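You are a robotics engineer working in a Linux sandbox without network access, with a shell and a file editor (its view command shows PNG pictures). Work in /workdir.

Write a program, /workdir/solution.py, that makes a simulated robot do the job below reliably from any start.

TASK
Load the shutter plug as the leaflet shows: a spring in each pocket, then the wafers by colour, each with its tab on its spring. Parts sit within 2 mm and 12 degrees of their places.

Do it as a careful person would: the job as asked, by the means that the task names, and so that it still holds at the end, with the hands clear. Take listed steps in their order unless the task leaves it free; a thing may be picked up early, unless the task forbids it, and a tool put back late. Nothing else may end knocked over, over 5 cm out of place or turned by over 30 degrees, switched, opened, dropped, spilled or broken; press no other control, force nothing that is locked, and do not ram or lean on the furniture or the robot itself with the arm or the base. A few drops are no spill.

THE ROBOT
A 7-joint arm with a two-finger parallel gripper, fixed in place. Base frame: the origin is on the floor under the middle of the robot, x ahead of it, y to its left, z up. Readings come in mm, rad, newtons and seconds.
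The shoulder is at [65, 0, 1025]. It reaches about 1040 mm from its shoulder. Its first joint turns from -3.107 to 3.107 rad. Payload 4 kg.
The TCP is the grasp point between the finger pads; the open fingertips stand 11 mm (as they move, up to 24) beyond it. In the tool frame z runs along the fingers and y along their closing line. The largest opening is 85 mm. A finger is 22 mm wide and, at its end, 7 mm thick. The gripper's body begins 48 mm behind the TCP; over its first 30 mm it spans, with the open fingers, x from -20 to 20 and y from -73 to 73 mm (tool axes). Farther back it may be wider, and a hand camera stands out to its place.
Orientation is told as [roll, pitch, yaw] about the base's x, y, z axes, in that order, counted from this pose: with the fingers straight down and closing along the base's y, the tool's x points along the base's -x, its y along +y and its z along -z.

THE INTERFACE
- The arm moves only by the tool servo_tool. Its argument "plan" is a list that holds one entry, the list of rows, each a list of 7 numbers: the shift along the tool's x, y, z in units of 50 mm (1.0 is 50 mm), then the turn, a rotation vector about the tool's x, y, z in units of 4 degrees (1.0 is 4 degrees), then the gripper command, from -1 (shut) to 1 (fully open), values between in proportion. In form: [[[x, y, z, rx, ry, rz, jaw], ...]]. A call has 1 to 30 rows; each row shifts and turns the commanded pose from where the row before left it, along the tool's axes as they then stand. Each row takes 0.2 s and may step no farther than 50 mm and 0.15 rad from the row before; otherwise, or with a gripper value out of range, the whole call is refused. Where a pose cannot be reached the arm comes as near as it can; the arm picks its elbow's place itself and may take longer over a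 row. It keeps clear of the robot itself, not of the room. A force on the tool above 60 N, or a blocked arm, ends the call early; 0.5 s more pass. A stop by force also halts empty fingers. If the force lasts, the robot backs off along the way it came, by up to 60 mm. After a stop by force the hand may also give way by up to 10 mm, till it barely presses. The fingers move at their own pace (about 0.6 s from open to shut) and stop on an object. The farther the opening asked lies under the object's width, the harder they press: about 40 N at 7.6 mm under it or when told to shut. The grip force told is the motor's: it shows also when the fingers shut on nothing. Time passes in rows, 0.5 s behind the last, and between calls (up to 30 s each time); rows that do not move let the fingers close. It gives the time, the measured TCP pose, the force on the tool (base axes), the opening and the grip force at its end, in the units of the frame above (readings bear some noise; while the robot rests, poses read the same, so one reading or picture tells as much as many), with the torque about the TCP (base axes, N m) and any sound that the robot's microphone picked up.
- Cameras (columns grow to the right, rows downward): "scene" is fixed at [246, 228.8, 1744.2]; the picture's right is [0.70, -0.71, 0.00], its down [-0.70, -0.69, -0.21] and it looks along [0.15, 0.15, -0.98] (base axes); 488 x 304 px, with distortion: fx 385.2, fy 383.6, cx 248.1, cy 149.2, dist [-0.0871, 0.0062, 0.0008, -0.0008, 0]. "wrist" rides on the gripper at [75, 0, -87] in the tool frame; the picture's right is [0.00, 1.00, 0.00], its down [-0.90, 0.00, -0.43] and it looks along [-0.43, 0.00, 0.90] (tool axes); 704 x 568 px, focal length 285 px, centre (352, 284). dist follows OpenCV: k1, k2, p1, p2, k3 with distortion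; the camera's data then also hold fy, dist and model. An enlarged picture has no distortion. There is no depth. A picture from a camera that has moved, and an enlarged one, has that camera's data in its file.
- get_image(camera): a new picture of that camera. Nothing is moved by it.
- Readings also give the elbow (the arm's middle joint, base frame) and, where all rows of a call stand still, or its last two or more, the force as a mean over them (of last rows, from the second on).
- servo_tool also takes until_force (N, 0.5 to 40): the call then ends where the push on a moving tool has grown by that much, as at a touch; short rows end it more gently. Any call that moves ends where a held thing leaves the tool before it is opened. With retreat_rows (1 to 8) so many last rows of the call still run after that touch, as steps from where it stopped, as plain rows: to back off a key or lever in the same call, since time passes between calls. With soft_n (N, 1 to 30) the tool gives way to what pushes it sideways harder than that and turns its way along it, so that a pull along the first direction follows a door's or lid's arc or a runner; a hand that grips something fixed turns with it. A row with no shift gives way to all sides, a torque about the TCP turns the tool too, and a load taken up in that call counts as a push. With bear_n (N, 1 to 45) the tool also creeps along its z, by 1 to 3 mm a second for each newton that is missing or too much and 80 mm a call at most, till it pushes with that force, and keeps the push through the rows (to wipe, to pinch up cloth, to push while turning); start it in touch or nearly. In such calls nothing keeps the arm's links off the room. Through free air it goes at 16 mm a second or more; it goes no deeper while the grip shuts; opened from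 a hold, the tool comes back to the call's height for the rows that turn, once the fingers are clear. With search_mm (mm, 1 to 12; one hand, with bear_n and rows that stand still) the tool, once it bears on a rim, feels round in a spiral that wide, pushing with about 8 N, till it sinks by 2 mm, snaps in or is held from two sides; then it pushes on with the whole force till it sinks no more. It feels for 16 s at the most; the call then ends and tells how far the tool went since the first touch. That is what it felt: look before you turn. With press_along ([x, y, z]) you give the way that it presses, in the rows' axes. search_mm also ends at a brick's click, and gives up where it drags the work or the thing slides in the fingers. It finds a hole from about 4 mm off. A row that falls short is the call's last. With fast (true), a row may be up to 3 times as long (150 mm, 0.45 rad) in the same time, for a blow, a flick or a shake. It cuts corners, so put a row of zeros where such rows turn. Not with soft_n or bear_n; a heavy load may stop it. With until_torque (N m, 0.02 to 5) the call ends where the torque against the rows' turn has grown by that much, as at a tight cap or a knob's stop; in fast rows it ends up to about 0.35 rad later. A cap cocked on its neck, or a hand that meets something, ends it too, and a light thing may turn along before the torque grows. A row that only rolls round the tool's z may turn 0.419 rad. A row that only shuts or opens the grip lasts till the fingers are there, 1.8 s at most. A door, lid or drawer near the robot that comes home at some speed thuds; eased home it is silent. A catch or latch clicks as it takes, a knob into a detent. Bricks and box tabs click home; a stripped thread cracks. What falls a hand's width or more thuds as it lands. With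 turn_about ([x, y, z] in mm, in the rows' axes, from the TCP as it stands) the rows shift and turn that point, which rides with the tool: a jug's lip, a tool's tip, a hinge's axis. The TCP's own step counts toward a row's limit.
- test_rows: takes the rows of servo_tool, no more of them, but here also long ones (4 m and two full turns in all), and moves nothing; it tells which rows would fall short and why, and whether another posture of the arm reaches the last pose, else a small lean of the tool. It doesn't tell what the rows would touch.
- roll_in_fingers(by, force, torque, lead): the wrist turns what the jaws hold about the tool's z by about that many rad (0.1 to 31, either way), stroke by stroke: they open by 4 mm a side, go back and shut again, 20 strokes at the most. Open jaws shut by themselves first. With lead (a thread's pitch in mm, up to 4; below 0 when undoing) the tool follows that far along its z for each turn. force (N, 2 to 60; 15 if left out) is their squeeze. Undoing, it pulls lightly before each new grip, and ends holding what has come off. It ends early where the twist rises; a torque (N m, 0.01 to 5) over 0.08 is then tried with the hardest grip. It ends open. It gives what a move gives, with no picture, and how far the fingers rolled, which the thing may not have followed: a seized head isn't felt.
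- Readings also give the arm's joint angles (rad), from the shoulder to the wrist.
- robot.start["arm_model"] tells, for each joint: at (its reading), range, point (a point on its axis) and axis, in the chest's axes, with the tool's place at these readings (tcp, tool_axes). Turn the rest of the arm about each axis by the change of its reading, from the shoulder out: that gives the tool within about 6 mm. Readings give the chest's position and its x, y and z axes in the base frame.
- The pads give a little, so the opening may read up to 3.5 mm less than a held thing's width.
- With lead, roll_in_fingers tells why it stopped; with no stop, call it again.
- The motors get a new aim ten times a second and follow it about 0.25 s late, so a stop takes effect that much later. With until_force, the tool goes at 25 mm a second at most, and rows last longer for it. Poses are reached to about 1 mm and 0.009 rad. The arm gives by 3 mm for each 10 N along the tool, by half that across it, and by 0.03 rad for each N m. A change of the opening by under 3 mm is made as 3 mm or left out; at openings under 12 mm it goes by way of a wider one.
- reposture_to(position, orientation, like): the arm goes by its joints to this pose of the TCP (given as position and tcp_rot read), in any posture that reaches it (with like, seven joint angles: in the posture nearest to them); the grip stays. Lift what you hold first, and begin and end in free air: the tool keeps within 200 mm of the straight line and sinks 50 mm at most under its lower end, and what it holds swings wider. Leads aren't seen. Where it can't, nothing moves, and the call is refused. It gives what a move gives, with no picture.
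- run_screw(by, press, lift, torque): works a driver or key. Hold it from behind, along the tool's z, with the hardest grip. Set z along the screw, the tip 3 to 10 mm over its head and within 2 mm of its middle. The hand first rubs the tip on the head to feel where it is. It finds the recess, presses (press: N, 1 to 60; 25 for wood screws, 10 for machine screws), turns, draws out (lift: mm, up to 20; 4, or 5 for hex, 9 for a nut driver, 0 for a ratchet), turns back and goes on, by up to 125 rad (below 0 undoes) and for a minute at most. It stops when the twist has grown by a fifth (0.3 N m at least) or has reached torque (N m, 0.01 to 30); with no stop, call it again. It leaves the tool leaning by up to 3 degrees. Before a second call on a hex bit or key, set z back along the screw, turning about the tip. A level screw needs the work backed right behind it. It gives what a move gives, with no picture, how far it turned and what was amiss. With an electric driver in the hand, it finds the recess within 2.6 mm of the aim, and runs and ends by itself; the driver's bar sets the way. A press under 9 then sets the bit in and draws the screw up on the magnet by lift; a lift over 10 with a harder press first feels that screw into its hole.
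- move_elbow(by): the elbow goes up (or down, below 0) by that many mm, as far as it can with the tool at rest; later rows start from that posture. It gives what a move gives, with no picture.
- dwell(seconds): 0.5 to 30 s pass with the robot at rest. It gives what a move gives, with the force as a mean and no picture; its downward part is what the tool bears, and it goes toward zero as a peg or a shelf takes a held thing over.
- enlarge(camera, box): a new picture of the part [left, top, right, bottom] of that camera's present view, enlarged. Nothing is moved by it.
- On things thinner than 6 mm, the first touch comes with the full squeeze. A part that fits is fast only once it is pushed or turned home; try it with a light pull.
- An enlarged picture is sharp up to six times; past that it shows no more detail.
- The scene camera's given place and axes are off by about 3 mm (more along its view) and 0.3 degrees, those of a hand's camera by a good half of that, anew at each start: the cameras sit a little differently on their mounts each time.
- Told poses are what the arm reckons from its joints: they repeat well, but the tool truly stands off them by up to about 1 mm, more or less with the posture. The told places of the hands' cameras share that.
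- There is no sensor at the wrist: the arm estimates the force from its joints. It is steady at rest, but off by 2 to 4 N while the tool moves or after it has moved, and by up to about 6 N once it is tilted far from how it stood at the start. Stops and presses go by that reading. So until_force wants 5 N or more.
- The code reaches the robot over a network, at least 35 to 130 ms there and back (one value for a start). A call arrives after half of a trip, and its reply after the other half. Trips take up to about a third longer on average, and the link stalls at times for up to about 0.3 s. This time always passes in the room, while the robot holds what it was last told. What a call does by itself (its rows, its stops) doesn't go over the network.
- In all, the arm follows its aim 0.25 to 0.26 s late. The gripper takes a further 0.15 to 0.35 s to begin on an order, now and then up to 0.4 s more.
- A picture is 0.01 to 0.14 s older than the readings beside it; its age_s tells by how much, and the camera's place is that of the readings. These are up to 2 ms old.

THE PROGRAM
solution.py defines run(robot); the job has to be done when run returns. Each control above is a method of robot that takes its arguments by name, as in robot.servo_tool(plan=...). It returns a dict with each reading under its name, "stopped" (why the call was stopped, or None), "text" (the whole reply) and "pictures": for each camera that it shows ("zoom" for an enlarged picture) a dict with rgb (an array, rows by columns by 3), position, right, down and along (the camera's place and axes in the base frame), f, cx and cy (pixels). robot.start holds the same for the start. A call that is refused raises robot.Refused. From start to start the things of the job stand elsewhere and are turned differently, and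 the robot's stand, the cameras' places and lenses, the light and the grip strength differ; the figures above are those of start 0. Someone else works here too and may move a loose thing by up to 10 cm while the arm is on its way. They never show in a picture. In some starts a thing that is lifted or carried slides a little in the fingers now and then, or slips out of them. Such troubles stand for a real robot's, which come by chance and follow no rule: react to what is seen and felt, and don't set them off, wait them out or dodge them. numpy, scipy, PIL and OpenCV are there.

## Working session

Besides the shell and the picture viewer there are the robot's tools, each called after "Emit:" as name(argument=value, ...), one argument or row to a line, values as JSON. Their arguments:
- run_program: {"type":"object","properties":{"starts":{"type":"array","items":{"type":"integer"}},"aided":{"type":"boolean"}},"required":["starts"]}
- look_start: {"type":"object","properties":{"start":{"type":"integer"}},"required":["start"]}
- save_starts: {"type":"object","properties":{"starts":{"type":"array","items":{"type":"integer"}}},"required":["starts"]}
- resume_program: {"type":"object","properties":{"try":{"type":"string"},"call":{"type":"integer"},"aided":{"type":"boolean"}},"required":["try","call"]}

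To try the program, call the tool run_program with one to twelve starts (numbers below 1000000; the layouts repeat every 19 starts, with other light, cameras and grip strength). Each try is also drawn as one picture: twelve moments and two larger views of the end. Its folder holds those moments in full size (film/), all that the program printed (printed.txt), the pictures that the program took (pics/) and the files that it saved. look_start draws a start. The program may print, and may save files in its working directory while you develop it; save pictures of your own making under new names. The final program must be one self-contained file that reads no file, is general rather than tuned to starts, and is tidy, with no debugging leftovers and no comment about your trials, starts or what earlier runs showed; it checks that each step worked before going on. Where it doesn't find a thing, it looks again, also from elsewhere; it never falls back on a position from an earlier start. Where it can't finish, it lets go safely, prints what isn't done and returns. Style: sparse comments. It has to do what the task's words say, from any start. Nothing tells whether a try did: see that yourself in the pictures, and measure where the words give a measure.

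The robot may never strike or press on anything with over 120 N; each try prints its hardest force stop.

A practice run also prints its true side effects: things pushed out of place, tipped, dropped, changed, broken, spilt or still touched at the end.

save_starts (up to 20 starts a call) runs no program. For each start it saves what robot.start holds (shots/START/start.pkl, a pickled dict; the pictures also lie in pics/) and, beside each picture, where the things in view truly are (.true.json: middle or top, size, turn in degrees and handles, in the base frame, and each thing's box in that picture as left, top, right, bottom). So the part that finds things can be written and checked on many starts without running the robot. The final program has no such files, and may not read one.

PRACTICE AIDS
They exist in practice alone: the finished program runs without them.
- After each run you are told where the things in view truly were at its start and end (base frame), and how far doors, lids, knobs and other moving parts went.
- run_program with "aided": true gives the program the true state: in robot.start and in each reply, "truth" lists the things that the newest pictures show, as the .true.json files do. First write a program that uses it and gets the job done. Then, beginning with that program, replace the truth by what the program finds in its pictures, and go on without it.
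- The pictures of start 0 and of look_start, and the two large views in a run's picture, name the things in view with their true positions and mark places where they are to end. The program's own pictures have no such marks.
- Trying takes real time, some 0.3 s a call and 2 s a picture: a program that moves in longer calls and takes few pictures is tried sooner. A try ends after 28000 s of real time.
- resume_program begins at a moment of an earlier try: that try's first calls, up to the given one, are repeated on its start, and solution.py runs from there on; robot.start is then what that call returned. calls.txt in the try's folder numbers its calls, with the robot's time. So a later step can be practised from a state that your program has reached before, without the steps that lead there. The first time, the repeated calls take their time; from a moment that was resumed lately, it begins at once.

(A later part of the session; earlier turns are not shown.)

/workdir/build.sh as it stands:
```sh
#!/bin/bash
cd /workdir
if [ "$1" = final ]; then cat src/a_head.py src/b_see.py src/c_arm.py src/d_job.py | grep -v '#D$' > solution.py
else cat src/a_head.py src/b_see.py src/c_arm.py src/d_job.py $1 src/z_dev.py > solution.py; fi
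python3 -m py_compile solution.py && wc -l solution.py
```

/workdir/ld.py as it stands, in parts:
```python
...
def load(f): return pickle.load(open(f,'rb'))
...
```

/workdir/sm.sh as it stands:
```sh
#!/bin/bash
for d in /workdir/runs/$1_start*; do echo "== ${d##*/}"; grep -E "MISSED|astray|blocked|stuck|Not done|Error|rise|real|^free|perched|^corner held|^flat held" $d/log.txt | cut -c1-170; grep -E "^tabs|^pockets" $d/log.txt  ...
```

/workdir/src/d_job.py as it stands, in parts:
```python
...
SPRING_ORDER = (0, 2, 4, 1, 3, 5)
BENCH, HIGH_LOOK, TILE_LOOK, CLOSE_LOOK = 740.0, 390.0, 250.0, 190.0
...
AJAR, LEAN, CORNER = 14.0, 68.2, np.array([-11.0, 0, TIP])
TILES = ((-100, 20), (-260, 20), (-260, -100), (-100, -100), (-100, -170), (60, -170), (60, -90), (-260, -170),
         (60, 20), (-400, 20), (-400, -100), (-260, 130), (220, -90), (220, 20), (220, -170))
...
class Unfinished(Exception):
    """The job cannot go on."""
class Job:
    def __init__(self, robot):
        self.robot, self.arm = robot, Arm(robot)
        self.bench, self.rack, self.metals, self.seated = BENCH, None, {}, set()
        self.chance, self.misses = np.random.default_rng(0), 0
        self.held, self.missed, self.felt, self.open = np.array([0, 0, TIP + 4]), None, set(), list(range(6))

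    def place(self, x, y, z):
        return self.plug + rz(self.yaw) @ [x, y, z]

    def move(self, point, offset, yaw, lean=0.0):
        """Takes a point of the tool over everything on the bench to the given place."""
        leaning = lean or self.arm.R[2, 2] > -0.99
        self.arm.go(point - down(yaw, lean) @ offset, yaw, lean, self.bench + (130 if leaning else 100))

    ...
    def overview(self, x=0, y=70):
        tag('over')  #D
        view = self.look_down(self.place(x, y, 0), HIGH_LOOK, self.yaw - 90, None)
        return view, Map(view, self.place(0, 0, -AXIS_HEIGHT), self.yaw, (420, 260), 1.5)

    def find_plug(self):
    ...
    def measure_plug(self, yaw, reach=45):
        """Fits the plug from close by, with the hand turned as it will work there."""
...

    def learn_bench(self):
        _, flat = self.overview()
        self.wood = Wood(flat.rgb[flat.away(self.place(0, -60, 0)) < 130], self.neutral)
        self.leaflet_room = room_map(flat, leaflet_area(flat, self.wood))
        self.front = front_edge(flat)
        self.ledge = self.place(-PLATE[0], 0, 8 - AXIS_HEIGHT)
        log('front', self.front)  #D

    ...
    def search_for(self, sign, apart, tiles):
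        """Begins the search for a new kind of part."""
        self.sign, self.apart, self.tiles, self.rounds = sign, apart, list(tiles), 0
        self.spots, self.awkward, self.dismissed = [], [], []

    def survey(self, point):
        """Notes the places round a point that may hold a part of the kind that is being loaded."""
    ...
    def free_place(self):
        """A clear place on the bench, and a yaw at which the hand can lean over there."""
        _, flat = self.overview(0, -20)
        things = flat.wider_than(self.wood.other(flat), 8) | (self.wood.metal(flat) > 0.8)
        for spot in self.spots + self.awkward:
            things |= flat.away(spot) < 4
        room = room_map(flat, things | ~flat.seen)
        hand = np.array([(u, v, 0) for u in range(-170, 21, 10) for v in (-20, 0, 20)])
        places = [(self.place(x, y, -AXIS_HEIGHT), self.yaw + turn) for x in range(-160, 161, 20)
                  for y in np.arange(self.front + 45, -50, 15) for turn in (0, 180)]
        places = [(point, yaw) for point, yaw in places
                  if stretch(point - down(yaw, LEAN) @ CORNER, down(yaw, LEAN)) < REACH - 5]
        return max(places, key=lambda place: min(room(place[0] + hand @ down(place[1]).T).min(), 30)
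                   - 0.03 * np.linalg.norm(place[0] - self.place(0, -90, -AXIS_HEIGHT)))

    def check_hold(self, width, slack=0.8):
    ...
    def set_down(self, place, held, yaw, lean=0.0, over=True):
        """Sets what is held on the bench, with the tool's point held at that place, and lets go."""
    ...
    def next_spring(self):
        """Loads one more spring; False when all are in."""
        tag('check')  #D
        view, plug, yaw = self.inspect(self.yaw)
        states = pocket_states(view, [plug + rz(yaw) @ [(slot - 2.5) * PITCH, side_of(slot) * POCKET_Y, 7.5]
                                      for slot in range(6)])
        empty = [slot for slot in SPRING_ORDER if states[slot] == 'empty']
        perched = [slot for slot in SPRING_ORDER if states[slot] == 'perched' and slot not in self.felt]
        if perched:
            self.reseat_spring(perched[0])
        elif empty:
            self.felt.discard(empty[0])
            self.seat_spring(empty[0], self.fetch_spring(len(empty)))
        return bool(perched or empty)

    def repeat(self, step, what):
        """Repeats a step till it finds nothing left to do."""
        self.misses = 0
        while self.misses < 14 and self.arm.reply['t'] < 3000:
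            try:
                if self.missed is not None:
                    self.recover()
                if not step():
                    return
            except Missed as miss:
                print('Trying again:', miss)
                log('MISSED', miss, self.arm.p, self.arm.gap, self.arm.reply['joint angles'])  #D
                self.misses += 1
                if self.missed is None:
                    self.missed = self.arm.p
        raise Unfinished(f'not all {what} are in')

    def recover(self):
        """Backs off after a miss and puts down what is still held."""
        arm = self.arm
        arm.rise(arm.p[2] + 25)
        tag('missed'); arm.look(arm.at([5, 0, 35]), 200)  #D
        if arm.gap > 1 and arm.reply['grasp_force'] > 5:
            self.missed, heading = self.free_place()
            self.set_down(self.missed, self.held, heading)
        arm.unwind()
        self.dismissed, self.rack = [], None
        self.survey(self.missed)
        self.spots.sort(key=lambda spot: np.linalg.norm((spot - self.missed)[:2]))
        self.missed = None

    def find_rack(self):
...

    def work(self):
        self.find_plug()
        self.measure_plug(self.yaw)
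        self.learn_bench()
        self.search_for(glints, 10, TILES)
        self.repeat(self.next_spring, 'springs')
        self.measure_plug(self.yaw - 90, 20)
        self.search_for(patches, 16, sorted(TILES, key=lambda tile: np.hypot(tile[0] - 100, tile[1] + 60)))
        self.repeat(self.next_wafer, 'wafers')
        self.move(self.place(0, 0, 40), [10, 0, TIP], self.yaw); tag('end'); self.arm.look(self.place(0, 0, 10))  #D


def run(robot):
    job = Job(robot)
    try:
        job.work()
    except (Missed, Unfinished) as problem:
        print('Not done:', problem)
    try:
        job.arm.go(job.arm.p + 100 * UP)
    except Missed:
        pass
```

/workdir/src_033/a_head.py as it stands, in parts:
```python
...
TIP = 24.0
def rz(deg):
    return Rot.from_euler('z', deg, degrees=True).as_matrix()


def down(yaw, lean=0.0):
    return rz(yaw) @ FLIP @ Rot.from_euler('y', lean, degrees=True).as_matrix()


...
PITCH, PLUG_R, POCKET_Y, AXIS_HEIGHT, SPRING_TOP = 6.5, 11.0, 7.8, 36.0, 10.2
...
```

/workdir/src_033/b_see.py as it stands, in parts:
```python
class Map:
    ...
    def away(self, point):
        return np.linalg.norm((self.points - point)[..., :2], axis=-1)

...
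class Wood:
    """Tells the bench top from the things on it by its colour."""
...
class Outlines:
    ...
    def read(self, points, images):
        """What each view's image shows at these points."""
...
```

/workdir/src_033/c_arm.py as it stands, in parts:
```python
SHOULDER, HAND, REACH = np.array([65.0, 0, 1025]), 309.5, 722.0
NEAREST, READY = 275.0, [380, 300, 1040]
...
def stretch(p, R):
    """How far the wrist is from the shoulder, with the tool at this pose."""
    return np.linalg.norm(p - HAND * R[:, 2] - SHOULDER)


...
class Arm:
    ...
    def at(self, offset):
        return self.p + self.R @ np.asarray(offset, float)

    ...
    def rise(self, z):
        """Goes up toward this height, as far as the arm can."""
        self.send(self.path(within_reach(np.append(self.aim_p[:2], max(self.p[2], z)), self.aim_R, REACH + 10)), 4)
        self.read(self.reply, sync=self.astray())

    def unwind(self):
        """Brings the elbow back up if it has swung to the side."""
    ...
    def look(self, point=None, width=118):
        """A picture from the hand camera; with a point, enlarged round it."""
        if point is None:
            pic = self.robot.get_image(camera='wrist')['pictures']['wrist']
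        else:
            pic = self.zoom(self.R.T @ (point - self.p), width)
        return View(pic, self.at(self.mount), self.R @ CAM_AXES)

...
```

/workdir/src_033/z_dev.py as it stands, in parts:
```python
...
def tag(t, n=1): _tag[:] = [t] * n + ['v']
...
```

```bash
cd /workdir && cp -r src src_035 && python3 - <<'EOF'
import re
p='src/d_job.py'; s=open(p).read()
def rep(a,b,n=1):
    global s
    assert s.count(a)==n,(a,s.count(a))
    s=s.replace(a,b)
rep('''        places = [(point, yaw) for point, yaw in places
                  if stretch(point - down(yaw, LEAN) @ CORNER, down(yaw, LEAN)) < REACH - 5]
        return max(places, key=lambda place: min(room(place[0] + hand @ down(place[1]).T).min(), 30)
                   - 0.03 * np.linalg.norm(place[0] - self.place(0, -90, -AXIS_HEIGHT)))
''','''
        def merit(place):
            point, R = place[0], down(place[1], LEAN)
            x, y, _ = (point - self.plug) @ rz(self.yaw)
            return (min(room(point + hand @ down(place[1]).T).min(), 30) + 0.2 * min(y - self.front, 75)
                    - 0.03 * np.hypot(x, y + 90) - 10 * max(stretch(point - R @ CORNER, R) - REACH + 5, 0))

        return max(places, key=merit)
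''')
rep("for y in np.arange(self.front + 45, -50, 15) for turn in (0, 180)]","for y in np.arange(min(self.front + 45, -70), -50, 10) for turn in (0, 180)]")
rep('''        self.bench, self.rack, self.metals, self.seated = BENCH, None, {}, set()
        self.chance, self.misses = np.random.default_rng(0), 0
        self.held, self.missed, self.felt, self.open = np.array([0, 0, TIP + 4]), None, set(), list(range(6))
''','''        self.bench, self.wood, self.rack, self.metals = BENCH, None, None, {}
        self.empty, self.felt, self.open, self.seated = list(range(6)), set(), list(range(6)), set()
        self.held, self.missed, self.misses = np.array([0, 0, TIP + 4]), None, 0
        self.chance = np.random.default_rng(0)
        self.search_for(glints, 10, TILES)
''')
rep('''    def learn_bench(self):
        _, flat = self.overview()
        self.wood = Wood(flat.rgb[flat.away(self.place(0, -60, 0)) < 130], self.neutral)
''','''    def get_bearings(self):
        self.find_plug()
        self.measure_plug(self.yaw)
        _, flat = self.overview()
        self.wood = Wood(flat.rgb[flat.away(self.place(0, -60, 0)) < 130], self.neutral)
''')
rep('''        empty = [slot for slot in SPRING_ORDER if states[slot] == 'empty']
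''','''        empty = self.empty = [slot for slot in SPRING_ORDER if states[slot] == 'empty']
''')
rep('''    def repeat(self, step, what):
        """Repeats a step till it finds nothing left to do."""
        self.misses = 0
        while self.misses < 14 and self.arm.reply['t'] < 3000:
''','''    def repeat(self, step):
        """Repeats a step till it finds nothing left to do."""
        self.misses = 0
        while self.misses < 14 and self.arm.reply['t'] < 3600:
''')
rep('''            except Missed as miss:
                print('Trying again:', miss)
''','''            except (Missed, ValueError, self.robot.Refused) as miss:
                print('Trying again:', miss)
                if not isinstance(miss, Missed): traceback.print_exc(file=sys.stdout)  #D
''')
rep('''        raise Unfinished(f'not all {what} are in')

    def recover(self):
        """Backs off after a miss and puts down what is still held."""
        arm = self.arm
        arm.rise(arm.p[2] + 25)
        tag('missed'); arm.look(arm.at([5, 0, 35]), 200)  #D
        if arm.gap > 1 and arm.reply['grasp_force'] > 5:
            self.missed, heading = self.free_place()
            self.set_down(self.missed, self.held, heading)
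        arm.unwind()
        self.dismissed, self.rack = [], None
        self.survey(self.missed)
        self.spots.sort(key=lambda spot: np.linalg.norm((spot - self.missed)[:2]))
        self.missed = None
''','''        raise Unfinished('too many attempts failed')

    def let_go(self):
        """Backs off and puts down what is still held."""
        arm = self.arm
        arm.read(arm.reply, sync=True)
        arm.rise(arm.p[2] + 25)
        tag('missed'); arm.look(arm.at([5, 0, 35]), 200)  #D
        if arm.gap > 1 and arm.reply['grasp_force'] > 5:
            self.missed, heading = self.free_place()
            self.set_down(self.missed, self.held, heading)

    def recover(self):
        """Frees the hand after a miss and looks for what may have fallen there."""
        self.let_go()
        self.arm.unwind()
        self.dismissed, self.rack = [], None
        if self.wood:
            self.survey(self.missed)
            self.spots.sort(key=lambda spot: np.linalg.norm((spot - self.missed)[:2]))
        self.missed = None
''')
i=s.index('    def work(self):')
s=s[:i]+'''    def work(self):
        self.repeat(self.get_bearings)
        self.repeat(self.next_spring)
        self.search_for(patches, 16, sorted(TILES, key=lambda tile: np.hypot(tile[0] - 100, tile[1] + 60)))
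        self.repeat(lambda: self.measure_plug(self.yaw - 90, 20))
        self.repeat(self.next_wafer)
        self.move(self.place(0, 0, 40), [10, 0, TIP], self.yaw); tag('end'); self.arm.look(self.place(0, 0, 10))  #D

    def withdraw(self):
        """Leaves the hand empty and well above the bench."""
        for step in (self.let_go, lambda: self.arm.rise(READY[2])):
            try:
                step()
            except (Missed, ValueError, self.robot.Refused) as problem:
                print('While withdrawing:', problem)


def run(robot):
    job = Job(robot)
    try:
        job.work()
        print('Done: six springs and six wafers are in.')
    except Exception as problem:
        if not isinstance(problem, Unfinished): traceback.print_exc(file=sys.stdout)  #D
        springs = [slot + 1 for slot in sorted(job.empty)]
        wafers = [slot + 1 for slot in range(6) if slot not in job.seated]
        print(f'Not done ({problem}). Counted from the blue end, springs {springs} and wafers {wafers} are not in.')
    job.withdraw()
'''
open(p,'w').write(s)
EOF
./build.sh && grep -n "front" runs/028_start*/log.txt | head -20; cat start0/pics/000_scene.json | head -40; ls shots | head -3; ls shots/0 shots/0/pics; python3 -c "
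import json;d=json.load(open('shots/0/pics/000_wrist.true.json'));print(json.dumps(d)[:1800])"
```

```text
1584 solution.py
runs/028_start1/log.txt:6:front -229.5
runs/028_start10/log.txt:6:front -231.0
runs/028_start11/log.txt:30:front -229.5
runs/028_start12/log.txt:6:front -231.0
runs/028_start13/log.txt:6:front -229.5
runs/028_start14/log.txt:6:front -231.0
runs/028_start15/log.txt:7:front -231.0
runs/028_start17/log.txt:6:front -231.0
runs/028_start2/log.txt:6:front -228.0
runs/028_start3/log.txt:6:front -229.5
runs/028_start6/log.txt:6:front -231.0
runs/028_start9/log.txt:6:front -229.5
{"position": [246.0, 228.8, 1744.2], "right": [0.7032, -0.711, 0.0], "down": [-0.6952, -0.6876, -0.2096], "along": [0.149, 0.1474, -0.9778], "f": 385.2, "cx": 248.1, "cy": 149.2, "fy": 383.6, "dist": [-0.0871, 0.0062, 0.0008, -0.0008, 0], "model": "radial", "age_s": 0.121}0
1
10
shots/0:
pics
start.pkl

shots/0/pics:
000_scene.json
000_scene.png
000_scene.true.json
000_wrist.json
000_wrist.png
000_wrist.true.json
{"time_s": 0.0, "things": []}
```

Emit:
run_program(
  starts=[100,101,102,103,104,105,106,107,108,109,110,111],
)

```text
start 100: the program ran to its end; ended at 861 s after 525 calls; force stops 0; side effects: none; picture: runs/036_start100/film.png
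truly, at the start (base frame, mm): copper wafer middle [696.0, 278.0, 763.0], turned -23.0 degrees; steel wafer middle [645.0, 300.0, 763.0], turned -23.0 degrees; copper wafer middle [671.0, 289.0, 763.0], turned -23.0 degrees; brass wafer middle [568.0, 333.0, 763.0], turned -23.0 degrees; wafer holder middle [632.0, 305.0, 749.0], turned -23.0 degrees; shutter plug middle [566.0, 460.0, 776.0], turned -45.0 degrees
truly, at the end (base frame, mm): copper wafer middle [573.0, 454.0, 779.0], turned -45.0 degrees; brass wafer middle [576.0, 448.0, 778.0], turned 135.0 degrees; steel wafer middle [567.0, 457.0, 778.0], turned 135.0 degrees; steel wafer middle [564.0, 463.0, 778.0], turned -45.0 degrees; copper wafer middle [555.0, 473.0, 778.0], turned -45.0 degrees; brass wafer middle [558.0, 466.0, 778.0], turned 135.0 degrees; wafer holder middle [631.0, 305.0, 749.0], turned -23.0 degrees; shutter plug middle [566.0, 460.0, 776.0], turned -45.0 degrees

start 101: the program ran to its end; ended at 719 s after 476 calls; force stops 0; side effects: none; picture: runs/036_start101/film.png
truly, at the start (base frame, mm): wafer spring middle [404.0, 448.0, 746.0], turned 2.0 degrees; copper wafer middle [577.0, 134.0, 763.0], turned -61.0 degrees; steel wafer middle [550.0, 183.0, 763.0], turned -61.0 degrees; copper wafer middle [564.0, 159.0, 763.0], turned -61.0 degrees; brass wafer middle [509.0, 256.0, 763.0], turned -61.0 degrees; wafer holder middle [542.0, 194.0, 749.0], turned -61.0 degrees; shutter plug middle [601.0, 354.0, 776.0], turned -45.0 degrees; spring holder middle [460.0, 453.0, 750.0], turned -45.0 degrees
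truly, at the end (base frame, mm): copper wafer middle [489.0, 321.0, 751.0], turned -135.0 degrees; brass wafer middle [522.0, 232.0, 763.0], turned -61.0 degrees; steel wafer middle [602.0, 351.0, 785.0], turned 137.0 degrees; steel wafer middle [599.0, 358.0, 784.0], turned -43.0 degrees; copper wafer middle [590.0, 366.0, 782.0], turned -43.0 degrees; brass wafer middle [593.0, 360.0, 783.0], turned 137.0 degrees; wafer holder middle [541.0, 195.0, 749.0], turned -61.0 degrees; shutter plug middle [601.0, 354.0, 782.0], turned -43.0 degrees

start 102: the program ran to its end; ended at 641 s after 400 calls; force stops 0; side effects: none; picture: runs/036_start102/film.png
truly, at the start (base frame, mm): copper wafer middle [476.0, 252.0, 763.0], turned -48.0 degrees; brass wafer middle [401.0, 335.0, 763.0], turned -48.0 degrees; steel wafer middle [438.0, 293.0, 763.0], turned -48.0 degrees; steel wafer middle [420.0, 314.0, 763.0], turned -48.0 degrees; copper wafer middle [457.0, 272.0, 763.0], turned -48.0 degrees; brass wafer middle [382.0, 356.0, 763.0], turned -48.0 degrees; spring holder middle [354.0, 559.0, 750.0], turned -45.0 degrees; wafer holder middle [428.0, 303.0, 749.0], turned -48.0 degrees
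truly, at the end (base frame, mm): wafer spring middle [507.0, 459.0, 778.0], turned 126.0 degrees; copper wafer middle [502.0, 454.0, 778.0], turned -44.0 degrees; wafer spring middle [498.0, 468.0, 778.0], turned 121.0 degrees; brass wafer middle [505.0, 448.0, 779.0], turned 135.0 degrees; wafer spring middle [482.0, 461.0, 778.0], turned 179.0 degrees; steel wafer middle [496.0, 457.0, 778.0], turned 135.0 degrees; wafer spring middle [491.0, 452.0, 778.0], turned -27.0 degrees; steel wafer middle [493.0, 463.0, 778.0], turned -45.0 degrees; wafer spring middle [489.0, 477.0, 778.0], turned 148.0 degrees; copper wafer middle [484.0, 473.0, 778.0], turned -45.0 degrees; wafer spring middle [501.0, 443.0, 778.0], turned 33.0 degrees; brass wafer middle [487.0, 466.0, 778.0], turned 135.0 degrees; shutter plug middle [495.0, 460.0, 776.0], turned -45.0 degrees; leaflet middle [669.0, 514.0, 873.0], turned -38.0 degrees; wafer holder middle [429.0, 302.0, 749.0], turned -48.0 degrees; spring holder middle [354.0, 559.0, 750.0], turned -45.0 degrees

start 103: the program ran to its end; ended at 881 s after 529 calls; force stops 0; side effects: none; picture: runs/036_start103/film.png
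truly, at the start (base frame, mm): copper wafer middle [621.0, 317.0, 763.0], turned -13.0 degrees; brass wafer middle [512.0, 342.0, 763.0], turned -13.0 degrees; steel wafer middle [567.0, 329.0, 763.0], turned -13.0 degrees; steel wafer middle [539.0, 336.0, 763.0], turned -13.0 degrees; copper wafer middle [594.0, 323.0, 763.0], turned -13.0 degrees
truly, at the end (base frame, mm): wafer spring middle [524.0, 513.0, 778.0], turned 119.0 degrees; copper wafer middle [538.0, 490.0, 778.0], turned -45.0 degrees; wafer spring middle [536.0, 479.0, 778.0], turned -31.0 degrees; brass wafer middle [540.0, 484.0, 778.0], turned 135.0 degrees; wafer spring middle [533.0, 504.0, 778.0], turned -59.0 degrees; steel wafer middle [531.0, 493.0, 779.0], turned 136.0 degrees; wafer spring middle [526.0, 488.0, 778.0], turned 50.0 degrees; steel wafer middle [528.0, 499.0, 778.0], turned -45.0 degrees; wafer spring middle [542.0, 494.0, 778.0], turned 170.0 degrees; copper wafer middle [519.0, 508.0, 778.0], turned -45.0 degrees; wafer spring middle [517.0, 497.0, 778.0], turned 30.0 degrees; brass wafer middle [522.0, 502.0, 778.0], turned 135.0 degrees; shutter plug middle [530.0, 496.0, 776.0], turned -45.0 degrees; wafer holder middle [552.0, 331.0, 749.0], turned -13.0 degrees; spring holder middle [388.0, 405.0, 750.0], turned -34.0 degrees; leaflet middle [622.0, 702.0, 873.0], turned -55.0 degrees

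start 104: the program ran to its end; ended at 1231 s after 790 calls; force stops 1, the hardest at 60 N; side effects: none; picture: runs/036_start104/film.png
truly, at the start (base frame, mm): copper wafer middle [546.0, 269.0, 763.0], turned -39.0 degrees; brass wafer middle [458.0, 339.0, 763.0], turned -39.0 degrees; steel wafer middle [502.0, 304.0, 763.0], turned -39.0 degrees; steel wafer middle [480.0, 321.0, 763.0], turned -39.0 degrees; copper wafer middle [524.0, 286.0, 763.0], turned -39.0 degrees; brass wafer middle [437.0, 356.0, 763.0], turned -39.0 degrees; wafer holder middle [490.0, 312.0, 749.0], turned -39.0 degrees; shutter plug middle [495.0, 460.0, 776.0], turned -45.0 degrees; spring holder middle [354.0, 559.0, 750.0], turned -45.0 degrees
truly, at the end (base frame, mm): wafer spring middle [507.0, 459.0, 778.0], turned 120.0 degrees; copper wafer middle [503.0, 454.0, 778.0], turned -45.0 degrees; wafer spring middle [482.0, 461.0, 778.0], turned -53.0 degrees; brass wafer middle [505.0, 447.0, 778.0], turned 135.0 degrees; wafer spring middle [501.0, 443.0, 778.0], turned -47.0 degrees; steel wafer middle [496.0, 456.0, 779.0], turned 135.0 degrees; wafer spring middle [492.0, 452.0, 778.0], turned -113.0 degrees; steel wafer middle [493.0, 463.0, 778.0], turned -45.0 degrees; wafer spring middle [498.0, 468.0, 778.0], turned -90.0 degrees; copper wafer middle [485.0, 472.0, 778.0], turned -45.0 degrees; wafer spring middle [489.0, 477.0, 778.0], turned -31.0 degrees; brass wafer middle [487.0, 466.0, 778.0], turned 135.0 degrees; shutter plug middle [495.0, 459.0, 776.0], turned -45.0 degrees; wafer holder middle [490.0, 311.0, 749.0], turned -39.0 degrees; leaflet middle [571.0, 711.0, 873.0], turned -45.0 degrees; spring holder middle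 [354.0, 559.0, 750.0], turned -45.0 degrees

start 105: the program ran to its end; ended at 690 s after 434 calls; force stops 0; side effects: none; picture: runs/036_start105/film.png
truly, at the start (base frame, mm): wafer spring middle [315.0, 404.0, 746.0], turned 174.0 degrees; wafer spring middle [363.0, 354.0, 746.0], turned 34.0 degrees; wafer holder middle [644.0, 245.0, 749.0], turned -42.0 degrees
truly, at the end (base frame, mm): copper wafer middle [494.0, 392.0, 778.0], turned -45.0 degrees; brass wafer middle [497.0, 385.0, 779.0], turned 135.0 degrees; steel wafer middle [487.0, 395.0, 778.0], turned 135.0 degrees; steel wafer middle [485.0, 401.0, 778.0], turned -45.0 degrees; copper wafer middle [476.0, 410.0, 778.0], turned -45.0 degrees; brass wafer middle [479.0, 403.0, 778.0], turned 135.0 degrees; wafer holder middle [644.0, 245.0, 749.0], turned -42.0 degrees; shutter plug middle [486.0, 397.0, 776.0], turned -45.0 degrees; leaflet middle [597.0, 523.0, 873.0], turned -48.0 degrees

start 106: the program ran to its end; ended at 717 s after 472 calls; force stops 0; side effects: none; picture: runs/036_start106/film.png
truly, at the start (base frame, mm): copper wafer middle [522.0, 134.0, 763.0], turned -18.0 degrees; wafer spring middle [269.0, 457.0, 746.0], turned -172.0 degrees; steel wafer middle [468.0, 151.0, 763.0], turned -18.0 degrees; wafer spring middle [345.0, 406.0, 746.0], turned -172.0 degrees; copper wafer middle [495.0, 143.0, 763.0], turned -18.0 degrees; brass wafer middle [388.0, 177.0, 763.0], turned -18.0 degrees; wafer holder middle [455.0, 154.0, 749.0], turned -18.0 degrees; shutter plug middle [424.0, 389.0, 776.0], turned -45.0 degrees
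truly, at the end (base frame, mm): wafer spring middle [430.0, 372.0, 778.0], turned 91.0 degrees; copper wafer middle [432.0, 383.0, 779.0], turned -45.0 degrees; wafer spring middle [421.0, 381.0, 778.0], turned 159.0 degrees; brass wafer middle [435.0, 376.0, 778.0], turned 135.0 degrees; wafer spring middle [437.0, 387.0, 778.0], turned -103.0 degrees; steel wafer middle [426.0, 385.0, 779.0], turned 137.0 degrees; wafer spring middle [412.0, 390.0, 778.0], turned 91.0 degrees; steel wafer middle [423.0, 392.0, 778.0], turned -45.0 degrees; wafer spring middle [427.0, 397.0, 778.0], turned -154.0 degrees; copper wafer middle [414.0, 401.0, 778.0], turned -45.0 degrees; wafer spring middle [418.0, 406.0, 778.0], turned -1.0 degrees; brass wafer middle [416.0, 395.0, 778.0], turned 135.0 degrees; shutter plug middle [425.0, 388.0, 776.0], turned -45.0 degrees; leaflet middle [565.0, 588.0, 873.0], turned -53.0 degrees; spring holder middle [283.0, 488.0, 750.0], turned -45.0 degrees; wafer holder middle [455.0, 154.0, 749.0], turned -18.0 degrees

start 107: the program ran to its end; ended at 19 s after 17 calls; force stops 0; side effects: none; picture: runs/036_start107/film.png
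truly, at the start (base frame, mm): spring holder middle [389.0, 453.0, 750.0], turned -45.0 degrees; shutter plug middle [530.0, 354.0, 776.0], turned -45.0 degrees
truly, at the end (base frame, mm): wafer spring middle [287.0, 557.0, 746.0], turned -173.0 degrees; copper wafer middle [669.0, 127.0, 763.0], turned -28.0 degrees; wafer spring middle [409.0, 482.0, 746.0], turned -172.0 degrees; steel wafer middle [620.0, 154.0, 763.0], turned -28.0 degrees; steel wafer middle [595.0, 167.0, 763.0], turned -28.0 degrees; copper wafer middle [644.0, 140.0, 763.0], turned -28.0 degrees; wafer holder middle [607.0, 159.0, 749.0], turned -28.0 degrees; shutter plug middle [530.0, 354.0, 776.0], turned -45.0 degrees; spring holder middle [389.0, 453.0, 750.0], turned -45.0 degrees

start 108: the program ran to its end; ended at 25 s after 19 calls; force stops 0; side effects: none; picture: runs/036_start108/film.png
truly, at the start (base frame, mm): brass wafer middle [558.0, 290.0, 763.0], turned -76.0 degrees; wafer spring middle [254.0, 414.0, 746.0], turned -50.0 degrees; steel wafer middle [565.0, 263.0, 763.0], turned -76.0 degrees; wafer spring middle [269.0, 373.0, 746.0], turned 161.0 degrees; wafer spring middle [324.0, 419.0, 746.0], turned -4.0 degrees; brass wafer middle [551.0, 317.0, 763.0], turned -76.0 degrees; wafer holder middle [567.0, 249.0, 749.0], turned -76.0 degrees; shutter plug middle [424.0, 389.0, 776.0], turned -45.0 degrees
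truly, at the end (base frame, mm): copper wafer middle [585.0, 181.0, 763.0], turned -76.0 degrees; steel wafer middle [572.0, 236.0, 763.0], turned -76.0 degrees; steel wafer middle [565.0, 263.0, 763.0], turned -76.0 degrees; copper wafer middle [578.0, 208.0, 763.0], turned -76.0 degrees; wafer holder middle [567.0, 249.0, 749.0], turned -76.0 degrees; shutter plug middle [424.0, 389.0, 776.0], turned -45.0 degrees; leaflet middle [611.0, 517.0, 873.0], turned -48.0 degrees

start 109: the program ran to its end; ended at 19 s after 17 calls; force stops 0; side effects: none; picture: runs/036_start109/film.png
truly, at the start (base frame, mm): brass wafer middle [379.0, 256.0, 763.0], turned -29.0 degrees; spring holder middle [319.0, 456.0, 750.0], turned -45.0 degrees; shutter plug middle [460.0, 354.0, 776.0], turned -45.0 degrees; wafer holder middle [440.0, 221.0, 749.0], turned -29.0 degrees; leaflet middle [584.0, 556.0, 873.0], turned -43.0 degrees
truly, at the end (base frame, mm): copper wafer middle [502.0, 188.0, 763.0], turned -29.0 degrees; brass wafer middle [404.0, 243.0, 763.0], turned -29.0 degrees; wafer spring middle [344.0, 491.0, 746.0], turned -86.0 degrees; steel wafer middle [453.0, 215.0, 763.0], turned -29.0 degrees; wafer spring middle [397.0, 512.0, 746.0], turned 24.0 degrees; steel wafer middle [428.0, 229.0, 763.0], turned -29.0 degrees; copper wafer middle [477.0, 202.0, 763.0], turned -29.0 degrees; brass wafer middle [379.0, 256.0, 763.0], turned -29.0 degrees; wafer holder middle [440.0, 221.0, 749.0], turned -29.0 degrees; shutter plug middle [460.0, 354.0, 776.0], turned -45.0 degrees; leaflet middle [584.0, 556.0, 873.0], turned -43.0 degrees

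start 110: the program ran to its end; ended at 3369 s after 2429 calls; force stops 0; side effects: none; picture: runs/036_start110/film.png
truly, at the start (base frame, mm): copper wafer middle [494.0, 129.0, 763.0], turned -31.0 degrees; brass wafer middle [398.0, 187.0, 763.0], turned -31.0 degrees; wafer spring middle [337.0, 493.0, 746.0], turned 49.0 degrees; steel wafer middle [446.0, 158.0, 763.0], turned -31.0 degrees; wafer spring middle [309.0, 411.0, 746.0], turned 70.0 degrees; steel wafer middle [422.0, 173.0, 763.0], turned -31.0 degrees; wafer spring middle [301.0, 387.0, 746.0], turned -99.0 degrees; copper wafer middle [470.0, 144.0, 763.0], turned -31.0 degrees; brass wafer middle [374.0, 202.0, 763.0], turned -31.0 degrees; shutter plug middle [460.0, 354.0, 776.0], turned -45.0 degrees; wafer holder middle [433.0, 164.0, 749.0], turned -31.0 degrees; leaflet middle [551.0, 513.0, 873.0], turned -48.0 degrees; spring holder middle [318.0, 453.0, 750.0], turned -45.0 degrees
truly, at the end (base frame, mm): copper wafer middle [467.0, 348.0, 779.0], turned -44.0 degrees; brass wafer middle [407.0, 268.0, 763.0], turned -9.0 degrees; steel wafer middle [460.0, 351.0, 778.0], turned 134.0 degrees; steel wafer middle [458.0, 357.0, 778.0], turned -45.0 degrees; copper wafer middle [448.0, 367.0, 778.0], turned -45.0 degrees; brass wafer middle [451.0, 360.0, 779.0], turned 135.0 degrees; wafer holder middle [448.0, 260.0, 749.0], turned -9.0 degrees; shutter plug middle [459.0, 354.0, 776.0], turned -45.0 degrees

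start 111: the program ran to its end; ended at 807 s after 503 calls; force stops 0; side effects: none; picture: runs/036_start111/film.png
truly, at the start (base frame, mm): copper wafer middle [715.0, 322.0, 763.0], turned -43.0 degrees; brass wafer middle [634.0, 398.0, 763.0], turned -43.0 degrees; steel wafer middle [674.0, 360.0, 763.0], turned -43.0 degrees; steel wafer middle [654.0, 379.0, 763.0], turned -43.0 degrees; copper wafer middle [695.0, 341.0, 763.0], turned -43.0 degrees; brass wafer middle [613.0, 417.0, 763.0], turned -43.0 degrees; spring holder middle [309.0, 372.0, 750.0], turned -41.0 degrees; shutter plug middle [460.0, 424.0, 776.0], turned -45.0 degrees; wafer holder middle [663.0, 369.0, 749.0], turned -43.0 degrees; leaflet middle [543.0, 692.0, 873.0], turned -43.0 degrees
truly, at the end (base frame, mm): wafer spring middle [447.0, 426.0, 778.0], turned 120.0 degrees; copper wafer middle [467.0, 419.0, 778.0], turned -43.0 degrees; wafer spring middle [471.0, 424.0, 778.0], turned 122.0 degrees; brass wafer middle [469.0, 413.0, 778.0], turned 135.0 degrees; wafer spring middle [456.0, 417.0, 778.0], turned 91.0 degrees; steel wafer middle [460.0, 422.0, 778.0], turned 135.0 degrees; wafer spring middle [462.0, 433.0, 778.0], turned -69.0 degrees; steel wafer middle [457.0, 428.0, 778.0], turned -45.0 degrees; wafer spring middle [453.0, 442.0, 778.0], turned -120.0 degrees; copper wafer middle [449.0, 437.0, 778.0], turned -45.0 degrees; wafer spring middle [465.0, 408.0, 778.0], turned 60.0 degrees; brass wafer middle [451.0, 431.0, 779.0], turned 135.0 degrees; shutter plug middle [459.0, 425.0, 776.0], turned -45.0 degrees; spring holder middle [309.0, 372.0, 750.0], turned -41.0 degrees; leaflet middle [543.0, 692.0, 873.0],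 turned -43.0 degrees; wafer holder middle [663.0, 369.0, 749.0], turned -43.0 degrees
```

```bash
cd /workdir; for s in 107 108 109; do echo == $s; cat runs/036_start$s/log.txt | cut -c1-200; done; ./sm.sh 036 | cut -c1-150 | head -230
```

```text
== 107
mount [ 76.21  -1.57 -84.99] 0.7764705882352941
mount [ 76.09  -1.56 -84.79] 0.7764705882352941
mount [ 76.13  -1.56 -84.87] 0.7764705882352941
mount [ 79.12  -1.63 -89.28] 0.6882352941176471
mount [ 80.05  -1.66 -90.83] 0.6411764705882353
mount [ 78.87  -1.63 -89.3 ] 0.7764705882352941
Not done (the plug was not found). Counted from the blue end, springs [1, 2, 3, 4, 5, 6] and wafers [1, 2, 3, 4, 5, 6] are not in.
      [v001_missed t=17.5]
real time 23.302045822143555
== 108
mount [ 74.88   0.78 -82.18] 0.7764705882352941
mount [ 74.83   0.78 -82.11] 0.7764705882352941
mount [ 75.01   0.78 -82.4 ] 0.7764705882352941
mount [ 82.04   0.87 -93.23] 0.6352941176470588
mount [ 74.68   0.78 -81.86] 0.7529411764705882
mount [ 74.34   0.77 -81.32] 0.7764705882352941
Not done (the plug was not found). Counted from the blue end, springs [1, 2, 3, 4, 5, 6] and wafers [1, 2, 3, 4, 5, 6] are not in.
      [v001_missed t=23.2]
real time 24.19949245452881
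== 109
mount [ 77.13  -1.57 -85.17] 0.7764705882352941
mount [ 77.09  -1.57 -85.1 ] 0.7764705882352941
mount [ 81.01  -1.66 -91.37] 0.7411764705882353
mount [ 79.72  -1.63 -88.84] 0.6705882352941176
mount [ 79.58  -1.63 -89.09] 0.7529411764705882
mount [ 81.1   -1.66 -91.51] 0.7823529411764706
Not done (the plug was not found). Counted from the blue end, springs [1, 2, 3, 4, 5, 6] and wafers [1, 2, 3, 4, 5, 6] are not in.
      [v001_missed t=17.0]
real time 21.42545485496521
== 036_start100
free [  -0.  -104.5  -36. ] 134.9200233575396
free [   0.  -104.5  -36. ] 134.9200233575396
free [   0.  -104.5  -36. ] 134.9200233575396
free [   0.  -104.5  -36. ] 134.9200233575396
stuck 2.910496498600992
Not done (the plug was not found). Counted from the blue end, springs [] and wafers [] are not in.
real time 707.1595029830933
tabs [('copper', True), ('brass', True), ('steel', True), ('steel', True), ('copper', True), None]
0.7 -0.1 -0.7 0.2 -0.2 0.2 
== 036_start101
blocked at [-16.73   1.28   5.3 ]
MISSED stopped in row 5: the held thing left the tool; the commanded pose is now the measured one [531.  205.2 803.9] 0.0 [0.417, 0.754, 0.016, 1.587,
stuck 7.683510480255109
stuck 7.483510480255063
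stuck 7.383510480255154
Not done (the plug was not found). Counted from the blue end, springs [] and wafers [5, 6] are not in.
real time 712.0591711997986
tabs [('copper', True), ('brass', True), ('steel', True), ('steel', True), None, None]
0.1 -0.0 0.9 0.2 7.6 
== 036_start102
real time 528.4181146621704
tabs [('copper', True), ('brass', True), ('steel', True), ('steel', True), ('copper', True), ('brass', True)]
0.6 0.1 0.6 0.9 0.3 0.8 
== 036_start103
MISSED stopped in row 12: the held thing left the tool; the commanded pose is now the measured one [430.3 451.2 840.9] 0.0 [1.129, 0.867, 0.492, 1.272
rise 16.51836971160128
free [ -60.  -104.5  -36. ] 134.7758881653773
free [  0.  -84.5 -36. ] 134.7758881653773
flat held 11.1 [ 0.19  0.14 -0.15]
corner held 4.1
free [  0.  -84.5 -36. ] 134.7758881653773
rise 15.725833558416525
real time 708.042638540268
tabs [('copper', True), ('brass', True), ('steel', True), ('steel', True), ('copper', True), ('brass', True)]
0.5 0.3 -0.0 0.7 0.8 0.4 
== 036_start104
MISSED stopped in row 9: the held thing left the tool; the commanded pose is now the measured one [500.1 449.2 838.8] 0.0 [0.995, 0.963, 0.468, 1.052,
MISSED stopped in row 2: the force on the tool passed its limit at 60 N (the readings are from after the stop); the commanded pose is now the measured
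flat held 14.1 [ 0.58 -0.12  0.33] tilt 88.12094290518496 -0.7181652521297313
MISSED stopped in row 7: the held thing left the tool; the commanded pose is now the measured one [510.5 422.2 840.9] 15.3 [0.792, 0.908, 0.086, 1.1, 
flat held 14.1 [ 0.59  0.3  -0.01] tilt 89.76683557166862 -4.4478131604440545
MISSED stopped in row 30: the held thing left the tool; the commanded pose is now the measured one [403.8 403.8 803. ] 7.2 [1.157, 0.822, 0.503, 1.536
flat held 14.1 [-0.17  0.68  0.43] tilt 90.85420713622362 0.2189395504081606
real time 988.7392425537109
tabs [('copper', True), ('brass', True), ('steel', True), ('steel', True), ('copper', True), ('brass', True)]
0.4 1.0 0.7 -0.1 0.8 0.1 
== 036_start105
Not done (the plug was not found). Counted from the blue end, springs [] and wafers [] are not in.
real time 609.1019945144653
tabs [('copper', True), ('brass', True), ('steel', True), ('steel', True), ('copper', True), None]
0.2 0.4 -0.0 0.5 0.6 0.9 
== 036_start106
MISSED the plug is not seen clearly [416.5 382.7 823. ] 84.7 [0.904, 0.738, 0.145, 1.541, -0.129, 0.871, 0.075]
real time 681.490540266037
tabs [('copper', True), ('brass', True), ('steel', True), ('steel', True), ('copper', True), ('brass', True)]
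0.1 -0.0 -0.3 0.5 0.3 -0.2 
== 036_start107
Not done (the plug was not found). Counted from the blue end, springs [1, 2, 3, 4, 5, 6] and wafers [1, 2, 3, 4, 5, 6] are not in.
real time 23.302045822143555

== 036_start108
Not done (the plug was not found). Counted from the blue end, springs [1, 2, 3, 4, 5, 6] and wafers [1, 2, 3, 4, 5, 6] are not in.
real time 24.19949245452881

== 036_start109
Not done (the plug was not found). Counted from the blue end, springs [1, 2, 3, 4, 5, 6] and wafers [1, 2, 3, 4, 5, 6] are not in.
real time 21.42545485496521

== 036_start110
MISSED stopped in row 3: the held thing left the tool; the commanded pose is now the measured one [342.5 489.3 839.8] 0.0 [0.845, 0.834, -0.382, 1.339
MISSED something is in the way of the fingers [314.5 406.6 777.6] 13.3 [0.77, 0.785, -0.375, 1.724, 0.412, 0.703, 0.993]
MISSED stopped in row 11: the held thing left the tool; the commanded pose is now the measured one [452.6 348.1 839.1] 0.0 [0.429, 0.787, -0.515, 1.49
free [  -0.  -104.5  -36. ] 135.07180137573593
flat held 11.3 [0.69 0.03 0.17]
corner held 0.0
MISSED the fingers do not hold the part [372.6 295.1 758.6] 0.0 [1.721, 1.325, 0.613, 1.559, 0.407, 1.105, -2.423]
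free [ -40.  -104.5  -36. ] 135.07180137573593
MISSED something is in the way of the fingers [401.1 343.4 772.1] 18.8 [0.257, 0.995, -0.916, 1.702, 0.951, 0.948, 1.587]
free [100.  -64.5 -36. ] -44.92819862426407
flat held 11.3 [ 0.58 -0.78  0.17]
corner held 4.1
free [  -0.  -104.5  -36. ] 135.07180137573593
flat held 11.3 [0.08 0.66 0.07]
MISSED stopped in row 13: the held thing left the tool; the commanded pose is now the measured one [384.5 281.8 840.4] 5.2 [1.211, 0.637, 0.742, 1.88,
free [  -0.  -104.5  -36. ] 135.07180137573593
flat held 11.3 [0.25 0.39 0.27]
corner held 4.1
MISSED stopped in row 1: the held thing left the tool; the commanded pose is now the measured one [467.7 139.3 805.3] 0.0 [0.899, 0.768, 0.885, 1.911,
flat held 2.0 [-0.41  0.36 -3.63] tilt 21.12440957339676 -3.5630818318111386
MISSED stopped in row 4: the held thing left the tool; the commanded pose is now the measured one [465.3 145.3 870.1] 0.0 [0.89, 0.602, 0.805, 1.836, 
MISSED the wafer does not stand up [520.  139.  813.4] 0.0 [0.044, 0.724, -0.393, 1.696, 0.368, 0.792, 2.426]
MISSED the wafer does not stand up [476.6 248.2 797.3] 0.0 [1.035, 0.848, 0.826, 1.719, -0.757, 0.925, -1.855]
flat held 13.9 [ 0.86 -0.32  0.51] tilt 88.80705571083604 -4.553798358040633
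MISSED stopped in row 4: the held thing left the tool; the commanded pose is now the measured one [525.2 305.1 839.6] 8.1 [0.78, 0.794, 0.365, 1.395, 
flat held 13.9 [1.16 0.16 0.06] tilt -86.65217578753665 0.8170168197901742
flat held 13.9 [0.32 0.41 0.27] tilt 89.58597649386027 -4.282141929400236
MISSED stopped in row 24: the held thing left the tool; the commanded pose is now the measured one [347.6 336.8 870.2] 9.3 [1.066, 0.543, 0.347, 1.772
flat held 13.9 [ 0.75 -0.36  0.41] tilt 88.91103660730964 -4.763369494266998
MISSED stopped in row 20: the held thing left the tool; the commanded pose is now the measured one [413.  388.5 840. ] 8.1 [0.682, 0.737, -0.255, 1.50
flat held 13.9 [0.27 0.55 0.31] tilt 88.18224718785527 -7.366826044218503
flat held 13.9 [0.13 0.39 0.41] tilt 87.50316444102384 0.051296135729085535
MISSED stopped in row 23: the held thing left the tool; the commanded pose is now the measured one [349.6 338.8 870.2] 7.5 [0.96, 0.539, 0.201, 1.756,
flat held 13.9 [0.08 0.21 0.21] tilt 89.98671885924118 -12.330345121657858
flat held 13.9 [ 1.23 -0.06  0.18] tilt 87.58284178153095 0.5482912562751556
stuck 3.209229777266728
stuck 3.4091937772817573
MISSED the plug is not seen clearly [451.3 347.1 822.7] 85.3 [0.897, 0.75, 0.295, 1.539, -0.26, 0.894, 0.272]
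MISSED the plug is not seen clearly [451.9 349.  822.5] 85.3 [0.867, 0.745, 0.237, 1.541, -0.209, 0.878, 0.234]
MISSED the plug is not seen clearly [451.5 348.5 823. ] 85.3 [0.853, 0.744, 0.215, 1.538, -0.187, 0.881, 0.211]
MISSED the plug is not seen clearly [451.8 348.5 823. ] 85.3 [0.827, 0.744, 0.169, 1.532, -0.147, 0.88, 0.178]
MISSED the plug is not seen clearly [451.1 347.9 822.9] 85.3 [0.806, 0.74, 0.134, 1.538, -0.115, 0.873, 0.159]
Not done (the plug was not found). Counted from the blue end, springs [] and wafers [6] are not in.
real time 2691.1231768131256
tabs [('copper', True), ('brass', True), ('steel', True), ('steel', True), None, None]
0.7 0.1 1.0 0.2 0.1 
== 036_start111
free [ 40.  -84.5 -36. ] -44.70469994076047
flat held 3.8 [ 0.3   0.41 -0.27]
corner held 3.8
astray [445.8 433.  848. ] [444.93 434.29 838.42] [1.346, 1.08, 1.213, 1.306, -1.033, 1.417, 0.609] [-0.2, -0.5, 2.0]
MISSED the arm did not get there [445.8 433.  848. ] 1.9 [1.346, 1.08, 1.213, 1.306, -1.033, 1.417, 0.609]
real time 708.4434461593628
tabs [('copper', True), ('brass', True), ('steel', True), ('steel', True), ('copper', True), ('brass', True)]
0.8 -0.4 -0.0 0.5 0.2 0.1 
```

```bash
cd /workdir && ls runs/036_start107/pics | head -20; python3 - <<'EOF'
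import cv2, glob, numpy as np
ims=[]
for s in (107,108,109,100,102,103):
    f=sorted(glob.glob(f'runs/036_start{s}/pics/*zoom*.png'))[0]
    im=cv2.imread(f); im=cv2.resize(im,(560,452)); cv2.putText(im,str(s),(5,25),0,0.8,(0,0,255),2); ims.append(im)
cv2.imwrite('/tmp/a.png',np.vstack([np.hstack(ims[:3]),np.hstack(ims[3:])]))
EOF
grep -h "^mount" runs/0{28,36}_*/log.txt | awk '{print $NF}' | sort | uniq -c | tail -30
```

```text
000_scene.json
000_scene.png
000_wrist.json
000_wrist.png
001_wrist.json
001_wrist.png
002_scene.json
002_scene.png
004_zoom.json
004_zoom.png
007_zoom.json
007_zoom.png
009_zoom.json
009_zoom.png
011_zoom.json
011_zoom.png
014_zoom.json
014_zoom.png
016_zoom.json
016_zoom.png
      2 0.4647058823529412
      1 0.47058823529411764
      1 0.4823529411764706
      1 0.48823529411764705
      1 0.49411764705882355
      1 0.5470588235294118
      1 0.6352941176470588
      1 0.6411764705882353
      1 0.6705882352941176
      1 0.6882352941176471
      1 0.7411764705882353
      2 0.7529411764705882
     11 0.7764705882352941
      5 0.7823529411764706
      1 0.8
      1 0.8764705882352941
      2 0.9058823529411765
      1 0.9235294117647059
      4 0.9294117647058824
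      1 0.9470588235294117
      1 0.9588235294117647
      1 0.9647058823529412
     28 1.0
```

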